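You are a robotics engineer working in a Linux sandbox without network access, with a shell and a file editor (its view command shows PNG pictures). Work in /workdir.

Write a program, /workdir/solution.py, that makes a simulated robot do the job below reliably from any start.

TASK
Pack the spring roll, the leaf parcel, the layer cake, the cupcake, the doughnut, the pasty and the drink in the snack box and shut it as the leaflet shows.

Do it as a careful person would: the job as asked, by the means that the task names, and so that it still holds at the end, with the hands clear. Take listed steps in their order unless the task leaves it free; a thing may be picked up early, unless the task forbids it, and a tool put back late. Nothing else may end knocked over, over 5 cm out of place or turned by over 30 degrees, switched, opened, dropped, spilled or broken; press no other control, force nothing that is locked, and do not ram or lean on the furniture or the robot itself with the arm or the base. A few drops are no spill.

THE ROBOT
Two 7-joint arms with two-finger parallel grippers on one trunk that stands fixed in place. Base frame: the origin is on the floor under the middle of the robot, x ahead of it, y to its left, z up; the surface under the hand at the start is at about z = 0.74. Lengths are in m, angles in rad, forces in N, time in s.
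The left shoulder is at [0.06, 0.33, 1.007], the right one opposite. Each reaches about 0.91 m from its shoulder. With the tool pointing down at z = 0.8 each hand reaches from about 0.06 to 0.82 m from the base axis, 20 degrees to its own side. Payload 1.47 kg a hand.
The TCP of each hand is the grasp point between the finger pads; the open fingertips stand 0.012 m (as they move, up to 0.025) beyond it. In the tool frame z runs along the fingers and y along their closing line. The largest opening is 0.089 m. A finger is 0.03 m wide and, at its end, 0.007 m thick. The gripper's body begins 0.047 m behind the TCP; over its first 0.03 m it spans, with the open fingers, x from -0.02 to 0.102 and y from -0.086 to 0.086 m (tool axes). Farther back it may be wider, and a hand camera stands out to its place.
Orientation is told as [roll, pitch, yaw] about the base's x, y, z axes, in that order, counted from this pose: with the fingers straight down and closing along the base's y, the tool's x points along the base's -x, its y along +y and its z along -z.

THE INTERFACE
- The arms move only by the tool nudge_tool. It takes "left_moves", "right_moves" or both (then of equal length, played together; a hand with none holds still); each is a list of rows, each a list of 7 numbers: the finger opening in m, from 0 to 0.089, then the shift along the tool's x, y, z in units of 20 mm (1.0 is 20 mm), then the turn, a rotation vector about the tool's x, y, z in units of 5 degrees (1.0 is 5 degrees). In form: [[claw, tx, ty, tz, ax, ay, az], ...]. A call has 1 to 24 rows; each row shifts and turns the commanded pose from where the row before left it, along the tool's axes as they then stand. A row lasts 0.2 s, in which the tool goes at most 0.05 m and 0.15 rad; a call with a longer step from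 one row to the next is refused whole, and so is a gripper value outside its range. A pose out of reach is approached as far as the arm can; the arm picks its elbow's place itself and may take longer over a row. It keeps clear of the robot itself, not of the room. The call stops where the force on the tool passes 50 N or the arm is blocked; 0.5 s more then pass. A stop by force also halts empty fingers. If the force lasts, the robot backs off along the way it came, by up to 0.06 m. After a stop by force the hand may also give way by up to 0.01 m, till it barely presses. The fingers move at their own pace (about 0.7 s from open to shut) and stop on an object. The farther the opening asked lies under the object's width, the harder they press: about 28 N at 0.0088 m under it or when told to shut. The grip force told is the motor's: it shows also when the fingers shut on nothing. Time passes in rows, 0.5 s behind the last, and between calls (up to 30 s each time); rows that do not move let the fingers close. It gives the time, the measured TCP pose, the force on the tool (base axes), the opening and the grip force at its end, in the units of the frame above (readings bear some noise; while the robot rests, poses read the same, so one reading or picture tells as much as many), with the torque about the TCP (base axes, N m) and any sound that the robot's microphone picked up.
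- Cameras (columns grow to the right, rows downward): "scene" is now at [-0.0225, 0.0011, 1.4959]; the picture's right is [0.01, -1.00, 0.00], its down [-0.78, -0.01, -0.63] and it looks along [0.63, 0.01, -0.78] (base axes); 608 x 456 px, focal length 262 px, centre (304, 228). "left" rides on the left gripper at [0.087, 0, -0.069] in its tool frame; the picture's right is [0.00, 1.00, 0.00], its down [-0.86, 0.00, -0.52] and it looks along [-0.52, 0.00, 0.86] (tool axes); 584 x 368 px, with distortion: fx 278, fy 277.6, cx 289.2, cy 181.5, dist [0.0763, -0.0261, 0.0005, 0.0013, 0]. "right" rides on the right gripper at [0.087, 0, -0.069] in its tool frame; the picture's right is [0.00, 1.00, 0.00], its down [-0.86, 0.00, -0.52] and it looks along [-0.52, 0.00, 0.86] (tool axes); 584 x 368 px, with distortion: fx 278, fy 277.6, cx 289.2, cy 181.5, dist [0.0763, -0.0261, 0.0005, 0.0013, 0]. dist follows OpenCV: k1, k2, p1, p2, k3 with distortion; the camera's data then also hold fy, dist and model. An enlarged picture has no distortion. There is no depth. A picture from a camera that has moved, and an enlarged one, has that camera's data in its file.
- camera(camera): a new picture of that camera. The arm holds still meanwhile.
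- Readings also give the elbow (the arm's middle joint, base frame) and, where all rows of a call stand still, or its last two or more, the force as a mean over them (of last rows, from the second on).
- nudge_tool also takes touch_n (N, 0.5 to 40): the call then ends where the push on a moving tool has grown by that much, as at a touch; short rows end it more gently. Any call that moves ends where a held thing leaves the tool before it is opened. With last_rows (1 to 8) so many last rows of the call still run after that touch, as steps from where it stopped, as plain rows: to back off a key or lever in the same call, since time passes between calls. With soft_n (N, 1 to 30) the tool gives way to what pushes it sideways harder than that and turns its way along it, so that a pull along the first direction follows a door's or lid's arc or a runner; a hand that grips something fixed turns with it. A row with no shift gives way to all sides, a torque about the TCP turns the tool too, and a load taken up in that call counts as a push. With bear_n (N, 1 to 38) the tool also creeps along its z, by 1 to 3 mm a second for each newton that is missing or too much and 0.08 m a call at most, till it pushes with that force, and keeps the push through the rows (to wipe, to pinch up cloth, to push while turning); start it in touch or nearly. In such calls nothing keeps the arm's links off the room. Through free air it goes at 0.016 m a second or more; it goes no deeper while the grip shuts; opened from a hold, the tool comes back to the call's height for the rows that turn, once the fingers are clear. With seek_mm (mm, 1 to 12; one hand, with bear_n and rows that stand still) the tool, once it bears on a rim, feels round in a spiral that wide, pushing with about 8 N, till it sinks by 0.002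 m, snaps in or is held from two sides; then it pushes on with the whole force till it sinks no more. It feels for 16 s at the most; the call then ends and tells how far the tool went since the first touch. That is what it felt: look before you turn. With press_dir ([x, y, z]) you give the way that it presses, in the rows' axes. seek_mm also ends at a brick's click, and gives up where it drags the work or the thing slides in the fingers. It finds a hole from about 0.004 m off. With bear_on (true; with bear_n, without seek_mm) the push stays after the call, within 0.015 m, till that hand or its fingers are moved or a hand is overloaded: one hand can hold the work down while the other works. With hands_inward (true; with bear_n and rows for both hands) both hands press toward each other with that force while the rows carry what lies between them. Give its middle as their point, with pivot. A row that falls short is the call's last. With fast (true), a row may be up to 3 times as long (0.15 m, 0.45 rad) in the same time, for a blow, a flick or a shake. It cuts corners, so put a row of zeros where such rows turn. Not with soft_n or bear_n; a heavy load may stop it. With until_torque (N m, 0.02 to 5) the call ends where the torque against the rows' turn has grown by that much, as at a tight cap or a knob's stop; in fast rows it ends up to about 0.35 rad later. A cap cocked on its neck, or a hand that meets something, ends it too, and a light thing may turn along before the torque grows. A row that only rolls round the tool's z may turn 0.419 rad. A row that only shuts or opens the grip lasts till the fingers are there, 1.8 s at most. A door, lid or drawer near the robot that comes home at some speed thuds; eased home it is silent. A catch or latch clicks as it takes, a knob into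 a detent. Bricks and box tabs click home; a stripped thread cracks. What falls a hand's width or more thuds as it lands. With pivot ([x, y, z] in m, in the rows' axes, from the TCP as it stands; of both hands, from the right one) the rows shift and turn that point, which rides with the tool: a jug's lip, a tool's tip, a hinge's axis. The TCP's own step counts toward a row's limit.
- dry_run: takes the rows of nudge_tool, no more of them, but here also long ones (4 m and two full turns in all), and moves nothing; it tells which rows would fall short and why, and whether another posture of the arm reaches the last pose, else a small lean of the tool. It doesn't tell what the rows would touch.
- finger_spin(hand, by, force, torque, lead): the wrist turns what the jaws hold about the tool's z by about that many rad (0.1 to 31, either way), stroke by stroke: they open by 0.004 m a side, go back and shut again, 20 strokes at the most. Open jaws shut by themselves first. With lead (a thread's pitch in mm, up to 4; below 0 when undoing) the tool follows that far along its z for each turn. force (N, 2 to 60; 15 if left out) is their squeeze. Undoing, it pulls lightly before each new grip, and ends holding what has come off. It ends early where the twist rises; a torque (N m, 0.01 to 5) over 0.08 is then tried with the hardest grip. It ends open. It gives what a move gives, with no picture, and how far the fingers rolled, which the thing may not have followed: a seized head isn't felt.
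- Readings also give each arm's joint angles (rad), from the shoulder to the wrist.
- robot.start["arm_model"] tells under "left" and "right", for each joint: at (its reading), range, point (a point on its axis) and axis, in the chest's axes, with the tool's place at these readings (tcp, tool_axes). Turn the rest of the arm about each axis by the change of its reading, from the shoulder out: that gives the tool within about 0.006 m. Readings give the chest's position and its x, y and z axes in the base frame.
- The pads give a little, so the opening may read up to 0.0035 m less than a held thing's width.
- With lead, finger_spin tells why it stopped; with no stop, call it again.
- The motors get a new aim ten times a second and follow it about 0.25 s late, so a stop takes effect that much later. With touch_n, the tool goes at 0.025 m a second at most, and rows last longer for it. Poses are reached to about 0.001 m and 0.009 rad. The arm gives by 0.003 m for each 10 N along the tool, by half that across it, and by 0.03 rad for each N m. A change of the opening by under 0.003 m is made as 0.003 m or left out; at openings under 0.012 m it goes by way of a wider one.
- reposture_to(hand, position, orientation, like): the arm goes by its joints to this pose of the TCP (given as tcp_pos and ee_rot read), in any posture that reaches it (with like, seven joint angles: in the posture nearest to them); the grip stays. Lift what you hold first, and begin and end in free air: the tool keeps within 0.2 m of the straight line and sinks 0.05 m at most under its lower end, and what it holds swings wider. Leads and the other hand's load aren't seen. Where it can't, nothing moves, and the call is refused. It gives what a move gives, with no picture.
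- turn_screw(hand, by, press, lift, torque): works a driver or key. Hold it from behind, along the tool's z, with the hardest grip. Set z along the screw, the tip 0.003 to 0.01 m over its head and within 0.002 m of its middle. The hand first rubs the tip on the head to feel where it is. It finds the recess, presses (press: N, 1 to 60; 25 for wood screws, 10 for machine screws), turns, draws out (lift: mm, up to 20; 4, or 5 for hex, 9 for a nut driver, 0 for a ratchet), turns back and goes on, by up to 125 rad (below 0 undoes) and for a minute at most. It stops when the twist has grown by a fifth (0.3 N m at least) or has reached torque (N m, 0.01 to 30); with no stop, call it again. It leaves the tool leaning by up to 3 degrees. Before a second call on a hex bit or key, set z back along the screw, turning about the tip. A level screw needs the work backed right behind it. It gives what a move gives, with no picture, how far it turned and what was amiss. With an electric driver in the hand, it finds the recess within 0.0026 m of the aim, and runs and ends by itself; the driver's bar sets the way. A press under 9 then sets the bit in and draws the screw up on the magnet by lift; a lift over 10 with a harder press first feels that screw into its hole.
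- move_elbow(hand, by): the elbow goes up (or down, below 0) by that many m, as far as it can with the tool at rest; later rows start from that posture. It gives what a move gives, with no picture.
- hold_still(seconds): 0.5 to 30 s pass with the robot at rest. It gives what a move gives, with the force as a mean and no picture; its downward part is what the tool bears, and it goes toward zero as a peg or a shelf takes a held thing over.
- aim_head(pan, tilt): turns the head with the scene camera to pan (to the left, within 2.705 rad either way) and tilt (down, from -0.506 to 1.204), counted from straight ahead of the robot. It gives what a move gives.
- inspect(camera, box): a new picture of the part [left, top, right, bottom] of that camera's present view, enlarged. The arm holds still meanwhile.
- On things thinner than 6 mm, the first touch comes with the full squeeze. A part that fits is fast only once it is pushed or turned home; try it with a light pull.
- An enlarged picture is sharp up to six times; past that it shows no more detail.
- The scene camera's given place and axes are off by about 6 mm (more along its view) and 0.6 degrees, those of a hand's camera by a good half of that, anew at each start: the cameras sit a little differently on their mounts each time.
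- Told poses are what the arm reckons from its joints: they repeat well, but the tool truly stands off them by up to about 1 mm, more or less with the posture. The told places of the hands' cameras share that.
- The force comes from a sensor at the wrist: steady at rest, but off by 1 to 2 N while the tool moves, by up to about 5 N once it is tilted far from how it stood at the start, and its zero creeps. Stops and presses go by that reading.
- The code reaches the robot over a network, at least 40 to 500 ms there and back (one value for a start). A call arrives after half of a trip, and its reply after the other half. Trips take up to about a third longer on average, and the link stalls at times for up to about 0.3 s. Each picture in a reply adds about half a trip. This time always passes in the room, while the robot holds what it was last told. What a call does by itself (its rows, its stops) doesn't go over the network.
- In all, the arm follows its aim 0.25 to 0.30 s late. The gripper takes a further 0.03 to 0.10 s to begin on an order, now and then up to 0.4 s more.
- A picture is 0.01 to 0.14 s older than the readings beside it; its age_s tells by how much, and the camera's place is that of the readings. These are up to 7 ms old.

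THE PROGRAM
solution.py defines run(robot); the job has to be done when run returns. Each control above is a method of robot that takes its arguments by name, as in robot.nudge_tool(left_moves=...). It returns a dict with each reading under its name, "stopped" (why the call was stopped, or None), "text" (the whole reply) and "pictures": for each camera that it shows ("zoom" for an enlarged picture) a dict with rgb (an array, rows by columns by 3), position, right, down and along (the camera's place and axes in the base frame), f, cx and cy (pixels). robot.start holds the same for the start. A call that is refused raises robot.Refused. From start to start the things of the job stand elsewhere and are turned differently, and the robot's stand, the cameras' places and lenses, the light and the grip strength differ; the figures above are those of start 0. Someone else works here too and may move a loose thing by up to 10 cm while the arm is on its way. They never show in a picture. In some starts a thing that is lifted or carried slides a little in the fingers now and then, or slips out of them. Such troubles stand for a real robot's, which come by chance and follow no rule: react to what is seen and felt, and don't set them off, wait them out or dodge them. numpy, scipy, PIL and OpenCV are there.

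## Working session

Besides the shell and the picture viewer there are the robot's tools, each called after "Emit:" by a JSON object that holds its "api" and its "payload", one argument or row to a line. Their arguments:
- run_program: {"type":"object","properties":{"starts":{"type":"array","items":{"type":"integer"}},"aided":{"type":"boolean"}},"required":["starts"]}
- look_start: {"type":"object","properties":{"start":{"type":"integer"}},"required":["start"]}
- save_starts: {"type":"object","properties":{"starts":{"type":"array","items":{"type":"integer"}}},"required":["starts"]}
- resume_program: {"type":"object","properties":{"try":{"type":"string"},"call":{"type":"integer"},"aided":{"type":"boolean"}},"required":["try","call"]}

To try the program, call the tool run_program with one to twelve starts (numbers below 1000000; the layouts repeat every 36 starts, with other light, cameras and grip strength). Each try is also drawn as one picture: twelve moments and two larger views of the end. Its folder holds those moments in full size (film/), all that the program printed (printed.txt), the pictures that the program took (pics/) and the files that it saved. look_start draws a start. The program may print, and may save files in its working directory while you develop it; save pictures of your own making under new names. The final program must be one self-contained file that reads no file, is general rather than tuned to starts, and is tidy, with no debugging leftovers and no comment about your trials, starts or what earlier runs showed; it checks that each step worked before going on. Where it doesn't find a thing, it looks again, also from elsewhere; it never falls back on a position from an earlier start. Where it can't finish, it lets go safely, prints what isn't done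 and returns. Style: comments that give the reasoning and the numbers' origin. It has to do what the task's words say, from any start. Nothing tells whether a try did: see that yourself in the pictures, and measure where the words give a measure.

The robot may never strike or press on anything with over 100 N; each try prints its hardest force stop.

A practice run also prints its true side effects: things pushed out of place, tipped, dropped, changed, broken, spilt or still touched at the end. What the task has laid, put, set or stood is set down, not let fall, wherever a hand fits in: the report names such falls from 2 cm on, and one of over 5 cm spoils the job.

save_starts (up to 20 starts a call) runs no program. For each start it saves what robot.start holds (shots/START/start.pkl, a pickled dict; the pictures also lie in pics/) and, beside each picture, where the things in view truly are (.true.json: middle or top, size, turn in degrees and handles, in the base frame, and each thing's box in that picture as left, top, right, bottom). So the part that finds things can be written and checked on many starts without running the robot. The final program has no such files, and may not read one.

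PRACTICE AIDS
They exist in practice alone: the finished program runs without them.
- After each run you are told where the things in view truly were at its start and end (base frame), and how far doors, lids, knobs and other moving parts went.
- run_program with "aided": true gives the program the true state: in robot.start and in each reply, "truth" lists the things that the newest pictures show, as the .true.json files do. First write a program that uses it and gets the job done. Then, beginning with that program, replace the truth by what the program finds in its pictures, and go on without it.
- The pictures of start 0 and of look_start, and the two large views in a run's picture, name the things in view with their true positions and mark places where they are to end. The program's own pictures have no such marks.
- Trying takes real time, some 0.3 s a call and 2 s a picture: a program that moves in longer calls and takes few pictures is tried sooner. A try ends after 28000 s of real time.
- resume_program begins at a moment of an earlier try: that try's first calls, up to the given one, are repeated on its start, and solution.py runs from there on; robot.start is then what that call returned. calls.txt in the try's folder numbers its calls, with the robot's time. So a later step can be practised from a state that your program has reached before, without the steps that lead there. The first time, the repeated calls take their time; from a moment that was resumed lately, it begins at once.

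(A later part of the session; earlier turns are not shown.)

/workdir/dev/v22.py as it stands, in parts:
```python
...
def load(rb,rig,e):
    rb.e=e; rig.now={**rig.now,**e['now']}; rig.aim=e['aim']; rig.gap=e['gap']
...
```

```bash
cd /workdir/dev; cat p3_things.py; cat p5_eyes.py
```

```text
# ---------------------------------------------------------------- the box and the leaflet
# Box axes: origin on the table under the floor's middle, x toward the lid's hinge, y to the left.
# The sizes are those of the card, taken from close pictures.

RIM = .071      # the walls' height
BACK = .074     # from the middle to the front wall and to the back wall, which carries the hinge
LID = .145      # from the hinge to the tuck flap's crease
FLAP = .065
CREASE = .0975  # from the middle to a wing's crease; the side walls stand from 0.101 to 0.106
WING = [(.0085, 0), (.022, .005), (.0355, .017), (.047, .035), (.0625, .063), (.0625, .118), (0, .14)]  # out, along lid


def lid_frame(box, lid):
    """On the hinge, z along the lid; lid is 0 upright and 90 degrees shut."""
    return box @ shift(BACK, 0, RIM) @ turn(y=-lid)


def wing_frame(box, lid, fold, side):
    return lid_frame(box, lid) @ shift(y=side * CREASE) @ turn(z=side * fold)


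def flap_frame(box, lid, fold):
    return lid_frame(box, lid) @ shift(z=LID) @ turn(y=-fold)


def both_sides(*lines):
    return [np.array(line) * [1, side, 1] for line in lines for side in (1, -1)]


SHARP_EDGES = outline(*both_sides(  # the tray's rim, corners and foot, and the wings' outline
    [(-.073, .014, RIM), (-.073, .105, RIM)], [(-BACK, .1055, RIM), (-BACK, .1055, 0), (-BACK, 0, 0)],
    [(-BACK, .1068, RIM), (BACK, .1068, RIM)], [(-BACK, .101, RIM), (BACK, .101, RIM)],
    [(-BACK, .1055, 0), (BACK, .1055, 0)], [(BACK, CREASE + s, RIM + t) for s, t in WING]))
BOX_EDGES = np.concatenate([SHARP_EDGES, outline(*both_sides(  # with the shaded creases inside, and the flap
    [(-.05, .1, .002), (.073, .1, .002), (.073, 0, .002)], [(.073, .1, .002), (.073, .1, RIM)],
    [(BACK, y, RIM + LID + z) for y, z in ((.093, 0), (.093, .044), (.087, .059), (.072, FLAP), (0, FLAP))]))])
# What a shut box shows from the front: a dark seam along each side of the lid, and the front wall's edges and thumb
# notch. A wing that stays outside covers its seam, and a flap that stays outside covers the notch.
SHUT_SIGNS = [outline(*[[(-.07, side * y, RIM), (.07, side * y, RIM)] for y in (.0983, .1012)]) for side in (1, -1)] + [
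    outline(*both_sides([(-BACK, .014, RIM), (-BACK, .1055, RIM), (-BACK, .1055, 0), (-BACK, 0, 0)])),
    outline([(-BACK, .0115 * np.cos(a), RIM - .0115 * np.sin(a)) for a in np.linspace(.3, np.pi - .3, 8)])]

LEAFLET = turn(y=30 * DEG)  # the board, 0.42 by 0.305, leans back; origin in the middle of its foot
LEAFLET_EDGES = outline(*[apply(LEAFLET, [(0, y, z) for y, z in line]) for line in (
    [(-.21, .004), (.21, .004), (.21, .304), (-.21, .304), (-.21, .004)],
    [(-.085, .016), (-.184, .016), (-.184, .085), (-.085, .085), (-.085, .016)],
    *([(-.201, z), (.201, z)] for z in (.1005, .187)), *([(y, .013), (y, .274)] for y in (-.067, .067)),
    *([(y + .052, .066), (y + .017, .092), (y - .052, .067), (y - .052, .042), (y - .018, .017), (y + .052, .044),
       (y + .052, .066)] for y in (0, .135)))], spacing=.012)


# ---------------------------------------------------------------- the food
# Sizes are from close pictures. tips: how high the fingertips stay while they hold it. squeeze: how far under
# its width the fingers are sent; that gives 1 to 3 N (the first, third, fourth and fifth give 0.6 N a mm).
# spots: in box axes, where it is set down, then where it is pushed to. The gripper only fits over the
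# middle of the box, so the first five are pushed out to the sides and the back; the last two fill the middle.
# shuns: a grip that is the last resort. The long roll swings out of a light hold short of its middle; a sideways
# lean bears on the stiff parcel's edges and loosens as it settles; the pasty's ends are pointed.

Food = namedtuple("Food", "length width height corner tips squeeze spots shuns", defaults=[None])
FOODS = {
    "spring roll": Food(.078, .032, .026, .008, .010, .0028, [(-.017, .018), (-.017, .073)], "short"),
    "leaf parcel": Food(.070, .030, .025, .008, .010, .0009, [(.006, -.02), (.035, -.02), (.035, -.073)], "lean"),
    "layer cake": Food(.056, .030, .024, .002, .009, .002, [(-.035, -.02), (-.035, -.073)]),
    "cupcake": Food(.048, .048, .038, .024, .009, .005, [(0, -.013), (.046, -.028)]),
    "doughnut": Food(.054, .054, .021, .027, .003, .0055, [(-.003, .009), (.043, .027)]),
    "pasty": Food(.072, .032, .021, .016, .006, .0014, [(-.026, .022)], "ends"),
    "drink": Food(.055, .055, .040, .0275, .027, .003, [(-.027, -.026)]),
}
# How else a food may lie after a fall, where that changes its looks: (degrees rolled about x, its foot's height).
TOPPLED = {"layer cake": [(90, .015)], "cupcake": [(75, .018)], "doughnut": [(90, .027), (180, .021)],
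           "drink": [(79, .02), (180, .04)]}
FLOOR = .002  # the top of the box's floor


def rests(name):
    """The poses in which the food lies on a level with its middle over the origin, the upright one first."""
    return [shift(0, FOODS[name].height / 2 * np.sin(roll * DEG), foot) @ turn(x=roll * DEG)
            for roll, foot in [(0, 0), *TOPPLED.get(name, [])]]


FINGER_EDGES = outline(*both_sides(  # the open fingertips as the hand's camera sees them, in tool axes
    [(.016, .0514, -.001), (.016, .0514, .0105), (.016, .0464, .0105)], [(.013, .0444, .0105), (-.012, .0444, .0105)],
    [(-.014, .0444, .008), (-.014, .0444, -.025)]), spacing=.0015)


def camera_mount(picture):
    """How a hand's camera sits off its told pose, from where it sees its own open fingers."""
    view = View(picture)
    edges = apply(inverse(CAMERA), FINGER_EDGES.reshape(-1, 3)).reshape(-1, 2, 3)
    return inverse(fit_edges(view, edges, view.told, [.012, .012, .012, 0, 0, .001], .002, .0001)[0]) @ view.told


def fit_box(view, guess, slabs):
    """The open box's pose within a centimetre of the guess, and its score; None if too little of it is in view."""
    there = Scene(guess)
    middles = apply(guess, SHARP_EDGES.mean(1))
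    pieces = SHARP_EDGES[view.shows(middles[None], there.tray() + there.lid() + slabs, short=.015)[0]]
    if len(pieces) >= 50:  # fewer, and they may all run one way
        return fit_edges(view, pieces, guess, [.009, .009, 0, 0, 0, .05], .003, stay=.6 / len(pieces) / .004 ** 2)


class Eyes:
    """Takes the pictures, and keeps the scene up to date with them."""

    def __init__(self, rig):
        self.rig, pictures = rig, rig.now["pictures"]
        self.mount = {"scene": np.eye(4), **{hand: camera_mount(pictures[hand]) for hand in HANDS}}
        self.scene = Scene(self.first_sight(View(pictures["scene"])))
        self.glimpses = []  # (name, place): where a missing food's colour has shown
        top = apply(self.scene.bench, np.dstack([*np.mgrid[-.34:.3:.005, -.5:.38:.005], np.zeros((128, 176))]))
        views = {camera: View(pictures[camera], mount) for camera, mount in self.mount.items()}
        self.table = {camera: np.median(view.sample(tints(view), top)[view.shows(top, [])], 0)
                      for camera, view in views.items()}
        for camera, view in views.items():
            self.read(camera, view)

    def view(self, camera):
        return View(self.rig.call("camera", camera=camera)["pictures"][camera], self.mount[camera])

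    def first_sight(self, view):
        """Seeks the box all over the table in front; if it doesn't show, the hands rise and part."""
        for spread in (.3, .4, None):
            box, score = fit_edges(view, BOX_EDGES, shift(.56, 0, TABLE), [.2, .26, 0, 0, 0, .15], .012)
            if score > .32:  # the box gives about 0.5, anything else 0.2
                return box
            if spread is None:
                raise Stuck("the box can't be found")
            for hand in HANDS:
                self.rig.glide(hand, shift(*self.rig.aim[hand][:2, 3], 1.1) @ DOWN)
                self.rig.glide(hand, shift(.35, SIDE[hand] * spread, 1.1) @ DOWN)
            view = self.view("scene")

    def robot_slabs(self, camera):
        """The parts of the robot that may stand in this camera's view."""
        slabs = []
        for hand in HANDS:
            tool, gap = self.rig.pose(hand), self.rig.gap[hand]
            slabs += finger_slabs(tool, gap)
            if hand != camera:
                centres, radii = self.rig.arm[hand].shape(self.rig.joints(hand), hand_balls(gap)[-6:])
                slabs += [slab(shift(*c), [-r] * 3, [r] * 3, r) for c, r in zip(centres, radii * 1.1)]
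        return slabs

    @staticmethod
    def differs(view, old, new):
        """Whether a new sighting says more than the old. A camera errs by up to 3 % of its distance, and by 2 cm
        where it looks down by less than 30 degrees."""
        distance, height = apart(view.pose, new), (view.pose - new)[2, 3]
        return apart(old, new) >= max(.04 * (distance - .25), .025 * (height < distance / 2))

    def find_box(self, view, hiding):
        """Tells whether the picture agrees with where the box is now taken to be."""
        scene, hiding = self.scene, hiding + self.scene.food_slabs()
        here = fit_box(view, scene.box, hiding)
        if here is None:
            return True
        away = fit_box(view, fit_edges(view, BOX_EDGES, scene.box, [.12, .12, 0, 0, 0, .15], .012, .003)[0], hiding)
        box, score = away if away and away[1] > here[1] + .08 else here
        if score > .42 and self.differs(view, scene.box, box):
            scene.move_box(box)
        return score > .35

    def find_leaflet(self, camera):
        view = self.view(camera)
        pose, score = fit_edges(view, LEAFLET_EDGES, self.scene.bench @ shift(.19, -.33), [.09, .11, 0, 0, 0, .22], .012)
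        print('leaflet', (inverse(self.scene.bench) @ pose)[:2, 3].round(3), round(heading(pose) / DEG, 1), round(score, 2))  #D
        if score > .2:
            self.scene.leaflet = pose
        self.read(camera, view)

    def resting(self, x, y):
        """A pose on the table, or on the box's floor."""
        u, v = (inverse(self.scene.box) @ [x, y, 0, 1])[:2]
        return shift(x, y, TABLE + FLOOR * (abs(u) < BACK and abs(v) < .1))

    def patches(self, view, masks, name, rest):
        """Poses under the three largest patches of the food's colour that could be it, by their size and place."""
        food, mask = FOODS[name], colour_of(view, masks, name, rest)
        _, _, stats, centres = cv2.connectedComponentsWithStats(np.uint8(mask))
        points = view.on_level(centres, TABLE + colour_hull(name, rest)[:, 2].mean())
        size = stats[:, cv2.CC_STAT_AREA] * np.square(points - view.pose[:3, 3]).sum(1) / view.K[0, 0] ** 2
        u, v, _ = apply(inverse(self.scene.bench), points).T
        likely = (size > .15 * food.length * food.width) & (u > -.36) & (u < .45) & (v > -.56)
        likely &= v < np.where(u < -.085, .9, .4)  # a food may roll in front of the other job's things
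        return [self.resting(*points[i, :2]) for i in np.argsort(-size) if i > 0 and likely[i]][:3]

    def seek(self, view, masks, name, slabs):
        """Sightings of the food on each patch of its colour, in each way that it may lie."""
        old = self.scene.foods.get(name)
        for rest in rests(name)[:None if name in self.scene.lost else 1]:
            level = upright(rest) or upside_down(rest)
            turns = [0] if looks_round(name, rest) else range(0, 360, 45) if shows_cup(name, rest) \
                else [0, 45, -45, 90] if level else [0, 35, -35, 70, -70]
            for place in self.patches(view, masks, name, rest):
                if old is not None and apart(old, place) > .14:  # no one moves it by more than 0.1
                    continue
                if old is None and all(apart(other, place) > .04 for other in self.scene.foods.values()):
                    self.glimpses.append((name, place))
                # How it has toppled shows only from near by; from low down, an upright cup has much the same outline.
                facing = (view.pose - place)[:3, 3] / apart(view.pose, place)
                if not upright(rest) and apart(view.pose, place) > .45 or shows_cup(name, rest) and facing[2] < .55:
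                    continue
                # On its side, its coloured end has to face the camera. Where several rests fit, the least tilted wins.
                facing *= -1 if shows_dough(name, rest) else 1
                yaw = np.arctan2(facing[0], -facing[1]) if not level else 0 if old is None else heading(old)
                # A missing food may lie just where another is taken to be; the better match then tells. Not so
                # for dough, which would be found on every roll and pasty.
                doubted = old is None and not shows_dough(name, rest)
                hiding = [block for block in slabs if not doubted or apart(block[0], place) > .025]
                sight = fit_food(view, masks, name, place @ turn(z=yaw) @ rest, hiding, np.radians(turns))
                if level or shows_cup(name, rest) or facing @ sight.pose[:3, 2] > .3:
                    yield sight._replace(match=sight.match - .03 * (1 - rest[2, 2]))

    def read(self, camera, view, held=None):
        """Books what the picture shows; gives the names of the foods in it. The one in the hand is left out."""
        scene, hiding = self.scene, self.robot_slabs(camera)
        if not any(scene.folds) and not self.find_box(view, hiding) and camera != "scene":
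            self.find_box(self.view("scene"), self.robot_slabs("scene"))
        hiding += scene.room()[2:] + scene.tray() + scene.lid()
        masks, seen, clear_sights = colour_masks(view, self.table[camera]), set(), []
        for name in (name for name in LOOKS if name != held):
            old, slabs = scene.foods.get(name), hiding + scene.food_slabs(name)
            sights = [] if old is None else [fit_food(view, masks, name, old, slabs)]
            sights = [sight for sight in sights if sight.match > .6 and sight.share > .25 and apart(old, sight.pose) < .01]
            if sights:
                seen.add(name)
            if not sights or shows_cup(name, old):  # a cup's outline half fits in any direction
                sights += self.seek(view, masks, name, slabs)
            for sight in sights: self.log(name, 'old' if name in seen else 'new', sight, view)  #D
            # A food matches its outline by 0.8 or more unless it is far off; glow and shadow by 0.65 at most.
            clear_sights += [(name, sight) for sight in sights if sight.match > .72 and sight.share > .6]
        booked = {}
        for name, sight in sorted(clear_sights, key=lambda item: -item[1].match):
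            if name not in booked and all(apart(sight.pose, pose) > .022 for pose in booked.values()):
                booked[name] = sight.pose
                if name not in scene.foods or self.differs(view, scene.foods[name], sight.pose):
                    scene.foods[name] = sight.pose
        for name in set(scene.foods) - set(booked) - {held}:
            if any(apart(scene.foods[name], pose) < .015 for pose in booked.values()):  # no two fit there
                print('   displaced', name)  #D
                scene.forget(name)
        return (seen | set(booked)) & set(scene.foods)

    def look(self, camera):
        return self.read(camera, self.view(camera))

    def sag(self, hand, name, pose):
        """How far the food has slid down in the fingers; None if it has left them. pose: the tool's, in its axes."""
        view, held, drops = self.view(hand), self.rig.aim[hand] @ inverse(pose), np.arange(16) * .002
        masks, fingers = colour_masks(view, self.table[hand]), finger_slabs(self.rig.aim[hand], self.rig.gap[hand])
        matches = [fit_food(view, masks, name, shift(z=-drop) @ held, fingers, ()).match for drop in drops]
        self.matches = matches  #D
        # Where the picture leaves it open, the lesser slide counts; where it shows nothing, the fingers' force.
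        drop = drops[np.argmax(matches - 2 * drops)] if max(matches) > .5 else 0.0
        if (max(matches) <= .5 or drop > .016) and self.rig.empty(hand):
            self.scene.forget(name)
            self.read(hand, view)
            return None
        self.scene.foods[name] = shift(z=-drop) @ held
        self.read(hand, view, name)
        return drop

    def sees_shut(self, hand):
        view = self.view(hand)
        self.scene.move_box(fit_edges(view, np.concatenate(SHUT_SIGNS), self.scene.box, [.04, .02, 0, 0, 0, .08], .004)[0])
        print('shut', *['%.2f' % edge_score(view, sign, self.scene.box[None], .001)[0] for sign in SHUT_SIGNS])  #D
        return min(edge_score(view, sign, self.scene.box[None], .001)[0] for sign in SHUT_SIGNS) > .35

    def log(self, *a): pass  #D
```

View /workdir/runs/077_start97/film.png

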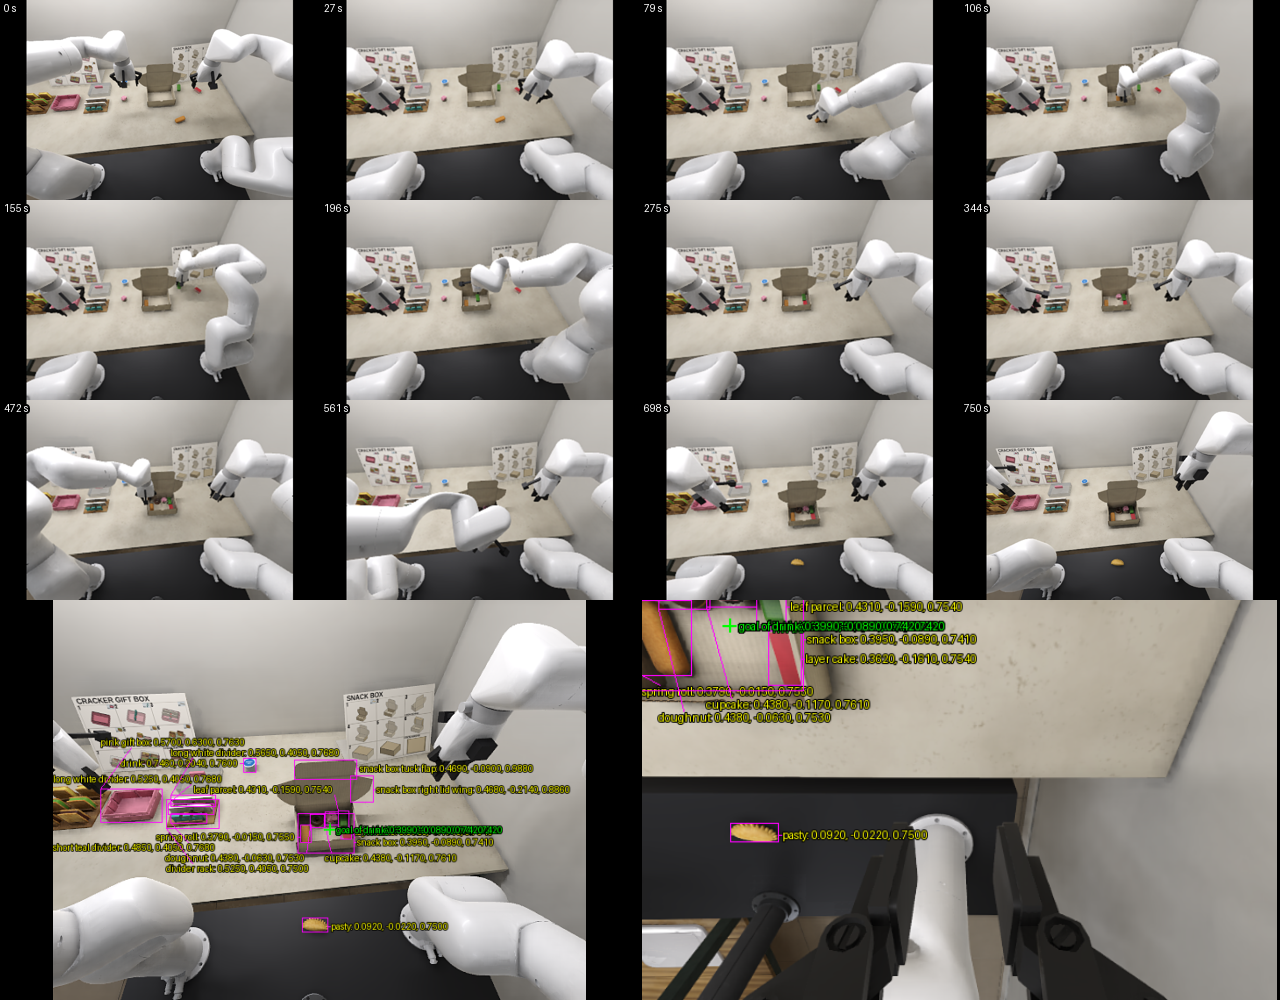

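```bash
cd /workdir; ls runs/077_start97/pics/*.png | xargs -n1 basename | tr '\n' ' '; python3 - <<'E'
import json,glob,os
import numpy as np
for f in sorted(glob.glob('runs/077_start97/pics/*.json')):
    n=int(os.path.basename(f)[:3])
    if 230<n<330:
        d=json.load(open(f))
        print(os.path.basename(f), np.round(d['position'],3), np.round(d['along'],2), np.round(d['right'],2))
E
```

```text
000_left.png 000_right.png 000_scene.png 004_right.png 008_right.png 011_left.png 015_scene.png 018_right.png 023_right.png 027_right.png 029_right.png 038_right.png 042_right.png 049_right.png 058_right.png 063_right.png 071_right.png 078_right.png 081_right.png 084_right.png 092_right.png 099_right.png 106_right.png 114_right.png 124_right.png 130_right.png 133_right.png 135_right.png 144_right.png 149_right.png 155_right.png 163_right.png 168_left.png 171_left.png 173_left.png 182_left.png 186_left.png 193_left.png 201_left.png 207_right.png 214_right.png 219_left.png 222_left.png 224_left.png 233_left.png 236_left.png 243_left.png 246_left.png 249_left.png 251_left.png 260_left.png 263_left.png 269_left.png 277_left.png 282_left.png 289_left.png 293_right.png 296_right.png 299_right.png 306_right.png 310_right.png 321_scene.png 325_left.png 328_left.png 330_left.png 337_left.png 345_left.png 355_scene.png 358_right.png 360_right.png 364_right.png 366_right.png 368_right.png 372_left.png 375_right.png 377_right.png 381_left.png 384_right.png 387_right.png 391_left.png 393_left.png 395_left.png 396_scene.png 398_right.png 400_right.png 403_right.png 406_right.png 409_right.png 413_left.png 417_right.png 419_right.png 422_left.png 425_left.png 427_left.png 233_left.json [ 0.784 -0.057  0.894] [-0.1   0.17 -0.98] [-0.86 -0.5  -0.  ]
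236_left.json [0.394 0.105 0.959] [ 0.1   0.17 -0.98] [-0.87  0.5  -0.  ]
243_left.json [0.395 0.105 0.959] [ 0.09  0.17 -0.98] [-0.87  0.5   0.  ]
246_left.json [0.334 0.152 0.914] [ 0.52  0.   -0.85] [0. 1. 0.]
249_left.json [0.333 0.151 0.869] [ 0.52  0.   -0.85] [-0.  1.  0.]
251_left.json [0.334 0.152 0.834] [ 0.52  0.   -0.85] [-0.  1.  0.]
260_left.json [0.334 0.151 0.864] [ 0.52  0.   -0.86] [-0.  1.  0.]
263_left.json [ 0.387 -0.077  0.931] [ 0.52 -0.   -0.85] [0.01 1.   0.  ]
269_left.json [ 0.387 -0.077  0.932] [ 0.52 -0.   -0.86] [0.01 1.   0.  ]
277_left.json [ 0.379 -0.073  0.927] [ 0.62  0.05 -0.78] [-0.11  0.99 -0.02]
282_left.json [0.366 0.018 0.954] [ 0.52 -0.   -0.85] [0.01 1.   0.  ]
289_left.json [0.285 0.016 0.954] [ 0.52 -0.   -0.85] [ 0.01  1.   -0.  ]
293_right.json [ 0.7   -0.041  0.918] [-0.11 -0.5  -0.86] [ 0.98 -0.21 -0.  ]
296_right.json [ 0.698 -0.042  0.874] [-0.11 -0.5  -0.86] [ 0.98 -0.2  -0.  ]
299_right.json [ 0.697 -0.041  0.839] [-0.1  -0.51 -0.86] [ 0.98 -0.2  -0.  ]
306_right.json [ 0.696 -0.041  0.869] [-0.1  -0.51 -0.86] [ 0.98 -0.19 -0.  ]
310_right.json [ 0.285 -0.066  0.936] [ 0.52 -0.01 -0.86] [0.02 1.   0.  ]
321_scene.json [-0.025 -0.008  1.494] [ 0.6  -0.06 -0.8 ] [-0.1  -0.99  0.  ]
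325_left.json [ 0.182 -0.1    0.904] [ 0.5   0.43 -0.75] [-0.65  0.76  0.  ]
328_left.json [ 0.195 -0.114  0.86 ] [ 0.47  0.47 -0.75] [-0.71  0.71  0.  ]
```

```bash
cd /workdir/dev; cat p4_plan.py; cat p1_rig.py
```

```text
# ---------------------------------------------------------------- keeping clear

class Stuck(Exception):
    """The job can't go on; the message says why."""


def slab(pose, low, high, corner=0.0):
    """A block between two corners in the axes of pose; its upright edges may be rounded."""
    return pose @ shift(*np.add(low, high) / 2), np.subtract(high, low) / 2, corner


def clearance(slabs, centres, radii):
    """The least distance between the balls (the last axis of centres) and the slabs."""
    least = np.inf
    for pose, half, corner in slabs:
        out = np.abs((centres - pose[:3, 3]) @ pose[:3, :3]) - half
        flat = np.hypot(np.maximum(out[..., 0] + corner, 0), np.maximum(out[..., 1] + corner, 0)) - corner
        least = np.minimum(least, (np.hypot(np.maximum(flat, 0), np.maximum(out[..., 2], 0)) - radii).min(-1))
    return least


def food_balls(food, pose):
    """Balls that fill a food lying at pose."""
    r, end = max(food.width, food.height) / 2, (food.length - food.width) / 2
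    return np.c_[apply(pose, [(x, 0, food.height / 2) for x in (-end, 0, end)]), [r] * 3]


class Scene:
    """Where things were last seen."""

    def __init__(self, box):
        self.bench = self.box = box
        self.leaflet = None
        self.foods = {}
        self.lost = set()  # foods that have been out of sight or out of the fingers, and may have toppled
        self.folds = 0.0, 0.0, 0.0  # of the lid, its wings and its flap

    def room(self):
        """The table, the wall at its right end, and on its left the other job's rack, basket and leaflet."""
        slabs = [slab(shift(z=TABLE), (-2, -2, -1), (2, 2, -.004)),
                 slab(self.bench, (-2, -1, -1), (2, -.55, 2))]
        slabs += [slab(self.bench, (u, v, 0), (.5, 1.5, top))
                  for u, v, top in ((-.085, .4, .02), (-.078, .4, .06), (-.04, .4, .09), (.18, .46, .38))]
        if self.leaflet is None:  # until it has been measured, keep off the whole corner that it stands in
            return slabs + [slab(self.bench, (.11, -.6, 0), (.5, -.03, .29))]
        return slabs + [slab(self.leaflet @ LEAFLET, (-.005, -.215, 0), (.02, .215, .313))]

    def tray(self):
        return [slab(self.box, (x - .001, -.106, 0), (x + .001, .106, RIM)) for x in (-BACK, BACK)] \
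            + [slab(self.box, (-BACK, y - .003, 0), (BACK, y + .003, RIM)) for y in (-.103, .103)]

    def lid(self):
        lid, wings, flap = self.folds
        return [slab(lid_frame(self.box, lid), (-.002, -.1, 0), (.002, .1, LID)),
                slab(flap_frame(self.box, lid, flap), (-.002, -.093, 0), (.002, .093, FLAP))] \
            + [slab(wing_frame(self.box, lid, wings, side) @ shift(y=side * .031), (-.002, -.031, .01), (.002, .031, .14))
               for side in (1, -1)]

    def food_slabs(self, without=None):
        foods = [(FOODS[name], pose) for name, pose in self.foods.items() if name != without]
        return [slab(pose, (-f.length / 2, -f.width / 2, 0), (f.length / 2, f.width / 2, f.height), f.corner)
                for f, pose in foods]

    def slabs(self, without=None):
        return self.room() + self.tray() + self.lid() + self.food_slabs(without)

    def in_box(self, name):
        """The food's pose in box axes if it lies in the box, else None."""
        pose = inverse(self.box) @ self.foods.get(name, shift(9))
        return pose if abs(pose[0, 3]) < BACK and abs(pose[1, 3]) < .1 else None

    def forget(self, name):
        self.foods.pop(name, None)
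        self.lost.add(name)

    def move_box(self, box):
        """What is in the box goes with it."""
        self.foods = {name: pose if self.in_box(name) is None else box @ self.in_box(name)
                      for name, pose in self.foods.items()}
        self.box = box

    def with_box(self, box):
        """The scene as it would be with the box at another place."""
        other = copy(self)
        other.move_box(box)
        return other


LEVERS = np.array([.5, .5, .3, .4, .2, .2, .1])  # about how far the hand goes for a radian of each joint


class Planner:
    """Finds postures and ways between them that touch nothing."""

    def __init__(self, rig):
        self.rig = rig

    def postures(self, hand, ways, balls, slabs, least=.001):
        """ways: (N, K) tool poses, each row to be passed on straight lines; balls: the hand and its load, which
        have to stay the distance least off the slabs.
        Gives for each way the best first posture and its cost, which is infinite where there is none."""
        arm = self.rig.arm[hand]
        best, costs = np.zeros((len(ways), 7)), np.full(len(ways), np.inf)
        spare = clearance(slabs, apply(ways, balls[:, :3]), balls[:, 3]).min(1)
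        free = np.flatnonzero(spare > least)
        for swivel in (-.7, -.35, 0, .35, .7) if len(free) else ():
            first, good = arm.solve(ways[free, 0], swivel)
            q, strain = first, np.zeros(len(free))
            for k in range(ways.shape[1]):
                last, (q, there) = q, arm.follow(q, ways[free, k])
                centres, radii = arm.shape(q, balls[:0])
                good &= there & arm.sound(q) & (clearance(slabs, centres, radii) > .015)
                # Fast joints mean a singular wrist; an elbow that swings inward nears the head and the other arm.
                strain = np.maximum(strain, np.abs(q - last).max(-1) + 5 * np.maximum(.24 - arm.side * centres[:, 3, 1], 0))
            cost = np.where(good, strain + .3 * abs(swivel) + .01 / (spare[free] - least + .002), np.inf)
            better = cost < costs[free]
            best[free[better]], costs[free[better]] = first[better], cost[better]
        return best, costs

    def open_to(self, hand, way, balls, slabs, least):
        """Whether the arm can pass these tool poses from where it is without a touch."""
        arm, q = self.rig.arm[hand], self.rig.joints(hand)
        for pose in way:
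            q, there = arm.follow(q, pose)
            at_limit = np.minimum(q - arm.low, arm.high - q).min() < .01
            if not there or at_limit or clearance(slabs, *arm.shape(q, balls)) < least:
                return False
        return True

    def spare(self, hand, q, balls, slabs):
        """The clearance of postures q from the slabs and from the other arm."""
        other = OTHER[hand]
        centres, radii = self.rig.arm[hand].shape(q, balls)
        theirs, sizes = self.rig.arm[other].shape(self.rig.joints(other), hand_balls(self.rig.gap[other]))
        apart = np.linalg.norm(centres[..., None, radii > .0075, :] - theirs[sizes > .0075, None], axis=-1) \
            - radii[radii > .0075] - sizes[sizes > .0075, None]
        return np.minimum(clearance(slabs, centres, radii), apart.min((-1, -2)) - .02)

    def routes(self, hand, q, balls, slabs, margin):
        """Lists of postures that lead to q with the joints moving evenly from one to the next. A swing is less
        exact than rows, so its clearance has to grow from that of the two ends up to margin, over 0.4 m."""
        arm, start = self.rig.arm[hand], self.rig.joints(hand)
        balls = np.r_[balls, [[.094, 0, -.084, .03]]]  # the camera's corners, which may sweep round
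        ends = np.array([start, q])
        least = self.spare(hand, ends, balls, slabs) - .004

        def length(a, b):
            return np.linalg.norm((b - a) * LEVERS, axis=-1)

        def extend(a, b):
            """The last clear posture on the way from a to b, and whether that is b."""
            way = np.linspace(a, b, 3 + int(np.abs(b - a).max() / .08))
            need = np.minimum((least + margin * length(way[:, None], ends) / .4).min(1), margin)
            clear = self.spare(hand, way, balls, slabs) > need
            return way[max(np.argmin(np.r_[clear, False]) - 1, 0)], clear.all()

        def shorten(route):
            if len(route) == 1:
                return []
            far = next(i for i in range(len(route) - 1, 0, -1) if i == 1 or extend(route[0], route[i])[1])
            return [route[far]] + shorten(route[far:])

        if extend(start, q)[1]:
            yield [q]
        # Else two trees grow from the ends, toward postures between them with the tool drawn up, back or aside.
        chance = np.random.default_rng(0)
        between = start + chance.choice([0, 0, .5, 1, 1], (900, 1)) * (q - start)
        poses = arm.tool(between)
        poses[:, :3, 3] += chance.uniform([-.35, -.35, 0], [.08, .35, .35], (900, 3)) \
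            * chance.choice([.15, .5, 1], (900, 1)) ** [1, 1, .2]
        stops, there = arm.follow(between, poses, 8)
        trees = [[[start]], [[q]]]
        for stop in stops[there & arm.sound(stops)]:
            branches = []
            for tree in trees:
                branch = tree[length(np.array([branch[-1] for branch in tree]), stop).argmin()]
                stop, met = extend(branch[-1], stop)
                branches.append(branch + [stop])
                tree.append(branches[-1])
            if met:
                route = branches[0] + branches[1][-2::-1]
                yield shorten(route if route[0] is start else route[::-1])
            trees.reverse()

    def travel(self, hand, q, goal, balls, slabs):
        """Takes the hand to posture q (tool pose goal); the robot may refuse a way, then the next is tried."""
        for margin in (.04, .04, .025, .025):
            before = self.rig.joints(hand)
            found = self.routes(hand, q, balls, slabs, margin)
            routes = list(islice(found, 1))
            if routes and len(routes[0]) > 1:
                routes += islice(found, 6)
                routes.sort(key=lambda way: (np.linalg.norm(np.diff([before] + way, axis=0) * LEVERS, axis=1) + .1).sum())
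            for route in chain(routes, islice(found, 6)):
                if all(self.rig.swing(hand, stop) for stop in route[:-1]) and self.rig.swing(hand, q, goal):
                    return True
                if np.abs(self.rig.joints(hand) - before).max() > .01:
                    break
        return False


class Rig:
    """The robot's calls, in terms of poses."""

    def __init__(self, robot):
        self.robot, self.now = robot, robot.start
        chest = np.array(robot.start["chest position"])
        self.arm = {h: Arm(robot.start["arm_model"][h], chest, SIDE[h]) for h in HANDS}
        self.aim = {h: self.pose(h) for h in HANDS}  # rows count from the commanded pose
        self.gap = {h: min(self.now[h + "_width"], .089) for h in HANDS}

    def pose(self, hand):
        T = shift(*self.now[hand + "_tcp_pos"])
        T[:3, :3] = Rotation.from_euler("xyz", self.now[hand + "_ee_rot"]).as_matrix()
        return T @ DOWN

    def joints(self, hand):
        return np.array(self.now[hand + "_joint angles"])

    def call(self, name, **arguments):
        reply = getattr(self.robot, name)(**arguments)
        self.now = {**self.now, **reply}
        return reply

    def arrived(self, reply, goals):
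        """Books the commanded poses after a move and tells whether it ran to its end."""
        done = not reply["stopped"] and "out of reach" not in reply["text"]
        for hand, goal in goals.items():
            self.aim[hand] = goal if done else self.pose(hand)
        return done

    def play(self, ways, **options):
        """ways: for each hand a list of (pose, opening), one a row."""
        for first in range(0, max(map(len, ways.values())), 24):
            moves, goals = {}, {}
            for hand, way in ways.items():
                rows, goals[hand] = [], self.aim[hand]
                for T, gap in way[first:first + 24]:
                    step = inverse(goals[hand]) @ T
                    rows.append([float(v) for v in (gap, *step[:3, 3] / .02, *rotvec(step) / (5 * DEG))])
                    goals[hand], self.gap[hand] = T, gap
                moves[hand + "_moves"] = rows
            if not self.arrived(self.call("nudge_tool", **moves, **options), goals):
                return False
        return True

    def line(self, start, goal, gap, step=.025):
        """Rows of a straight move; step is the way a row (0.2 s)."""
        count = max(np.linalg.norm(goal[:3, 3] - start[:3, 3]) / step,
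                    np.linalg.norm(rotvec(inverse(start) @ goal)) / .12, 1)
        return [(blend(start, goal, s), gap) for s in np.linspace(0, 1, int(np.ceil(count)) + 1)[1:]]

    def follow(self, ways, **options):
        """Plays the rows to their end. A light hold flickers, and the call then ends as if the thing were lost:
        the move goes on from the nearest row, and the next picture tells whether it is."""
        for _ in range(6):
            done = self.play(ways, **options)
            if done or "left the tool" not in self.now["text"]:
                break
            off = [[np.linalg.norm((T - self.aim[hand]) * [.1, .1, .1, 1]) for T, _ in way] for hand, way in ways.items()]
            ways = {hand: way[np.sum(off, 0).argmin():] for hand, way in ways.items()}
        return done

    def glide(self, hand, goal, step=.025, **options):
        return self.follow({hand: self.line(self.aim[hand], goal, self.gap[hand], step)}, **options)

    def fingers(self, **gaps):
        """Sets the openings. A call that tells of a loosened hold ends early, so it is given once more."""
        return any(self.play({h: [(self.aim[h], float(np.clip(gap, 0, .089)))] for h, gap in gaps.items()})
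                   for _ in range(2))

    def grips(self, hand):
        """Whether the fingers press on something. In free air they read 0.3 N at most; single readings jump about."""
        return np.median([self.call("hold_still", seconds=.5)[hand + "_finger_force"] for _ in range(3)]) > .55

    def empty(self, hand):
        """A light hold reads much like none, so the fingers try one step further before they count as empty."""
        if self.grips(hand):
            return False
        self.fingers(**{hand: self.gap[hand] - FINGER_STEP})
        return not self.grips(hand)

    def bears(self, hand):
        """The upward force on the resting hand."""
        return self.call("hold_still", seconds=.5)[hand + "_force"][2]

    def swing(self, hand, q, goal=None, halvings=2):
        """Goes by the joints to posture q; goal is its exact tool pose. A long way that is refused is halved."""
        goal = self.arm[hand].tool(q) if goal is None else goal
        angles = Rotation.from_matrix((goal @ DOWN)[:3, :3]).as_euler("xyz")
        try:
            reply = self.call("reposture_to", hand=hand, position=goal[:3, 3].tolist(),
                              orientation=angles.tolist(), like=q.tolist())
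        except self.robot.Refused:
            return halvings > 0 and self.swing(hand, (self.joints(hand) + q) / 2, None, halvings - 1) \
                and self.swing(hand, q, goal, halvings - 1)
        return self.arrived(reply, {hand: goal})
```

```bash
cd /workdir; python3 - <<'E'
import json,glob,os
import numpy as np, cv2
fs=[f for f in sorted(glob.glob('runs/077_start97/pics/*.json')) if 320<int(os.path.basename(f)[:3])<360]
ims=[]
for f in fs:
    d=json.load(open(f))
    print(os.path.basename(f), np.round(d['position'],3), np.round(d['along'],2), np.round(d['right'],2))
    im=cv2.imread(f[:-4]+'png'); im=cv2.resize(im,(584,368)); cv2.putText(im,os.path.basename(f),(5,20),0,.6,(0,0,255),2); ims.append(im)
while len(ims)%3: ims.append(0*ims[0])
cv2.imwrite('dev/pics/a.png',np.vstack([np.hstack(ims[i:i+3]) for i in range(0,len(ims),3)]))
E
head -30 runs/077_start97/calls.txt; grep -c . runs/077_start97/calls.txt; ls runs/077_start97/film
```

```text
321_scene.json [-0.025 -0.008  1.494] [ 0.6  -0.06 -0.8 ] [-0.1  -0.99  0.  ]
325_left.json [ 0.182 -0.1    0.904] [ 0.5   0.43 -0.75] [-0.65  0.76  0.  ]
328_left.json [ 0.195 -0.114  0.86 ] [ 0.47  0.47 -0.75] [-0.71  0.71  0.  ]
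330_left.json [ 0.199 -0.111  0.826] [ 0.46  0.47 -0.75] [-0.72  0.7   0.  ]
337_left.json [ 0.199 -0.111  0.856] [ 0.46  0.47 -0.75] [-0.72  0.7   0.  ]
345_left.json [ 0.263 -0.066  0.923] [ 0.66 -0.01 -0.75] [0.02 1.   0.  ]
355_scene.json [-0.025 -0.008  1.494] [ 0.6  -0.06 -0.8 ] [-0.1  -0.99  0.  ]
358_right.json [0.556 0.042 1.048] [ 0.14 -0.24 -0.96] [0.87 0.5  0.  ]
1 6.7 s reposture_to
2 9.5 s reposture_to
3 9.8 s camera
4 13.3 s reposture_to
5 15.8 s reposture_to
6 16.1 s camera
7 20.4 s reposture_to
8 20.7 s camera
9 24.8 s reposture_to
10 27.1 s reposture_to
11 27.5 s camera
12 50.4 s reposture_to
13 50.7 s camera
14 54.6 s nudge_tool
15 60.6 s reposture_to
16 63.0 s reposture_to
17 63.3 s camera
18 65.1 s nudge_tool
19 66.7 s nudge_tool
20 67.0 s camera
21 70.8 s nudge_tool
22 71.1 s camera
23 73.2 s nudge_tool
24 74.4 s nudge_tool
25 76.0 s hold_still
26 77.3 s hold_still
27 78.5 s hold_still
28 79.9 s nudge_tool
29 80.2 s camera
30 83.8 s reposture_to
397
00_0s.png
01_27s.png
02_79s.png
03_106s.png
04_155s.png
05_196s.png
06_275s.png
07_344s.png
08_472s.png
09_561s.png
10_698s.png
11_750s.png
```

View /workdir/dev/pics/a.png

```text
The path /workdir/dev/pics/a.png does not exist. Please provide a valid path.
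```

```bash
cd /workdir; ls -d pics dev/pics 2>&1; python3 - <<'E'
import json,glob,os
import numpy as np, cv2
fs=[f for f in sorted(glob.glob('runs/077_start97/pics/*.json')) if 290<int(os.path.basename(f)[:3])<357]
ims=[]
for f in fs:
    d=json.load(open(f))
    im=cv2.imread(f[:-4]+'png'); im=cv2.resize(im,(584,368)); cv2.putText(im,os.path.basename(f),(5,20),0,.6,(0,0,255),2); ims.append(im)
while len(ims)%3: ims.append(0*ims[0])
print(cv2.imwrite('/workdir/dev/a.png',np.vstack([np.hstack(ims[i:i+3]) for i in range(0,len(ims),3)])))
E
```

```text
ls: cannot access 'dev/pics': No such file or directory
pics
True
```

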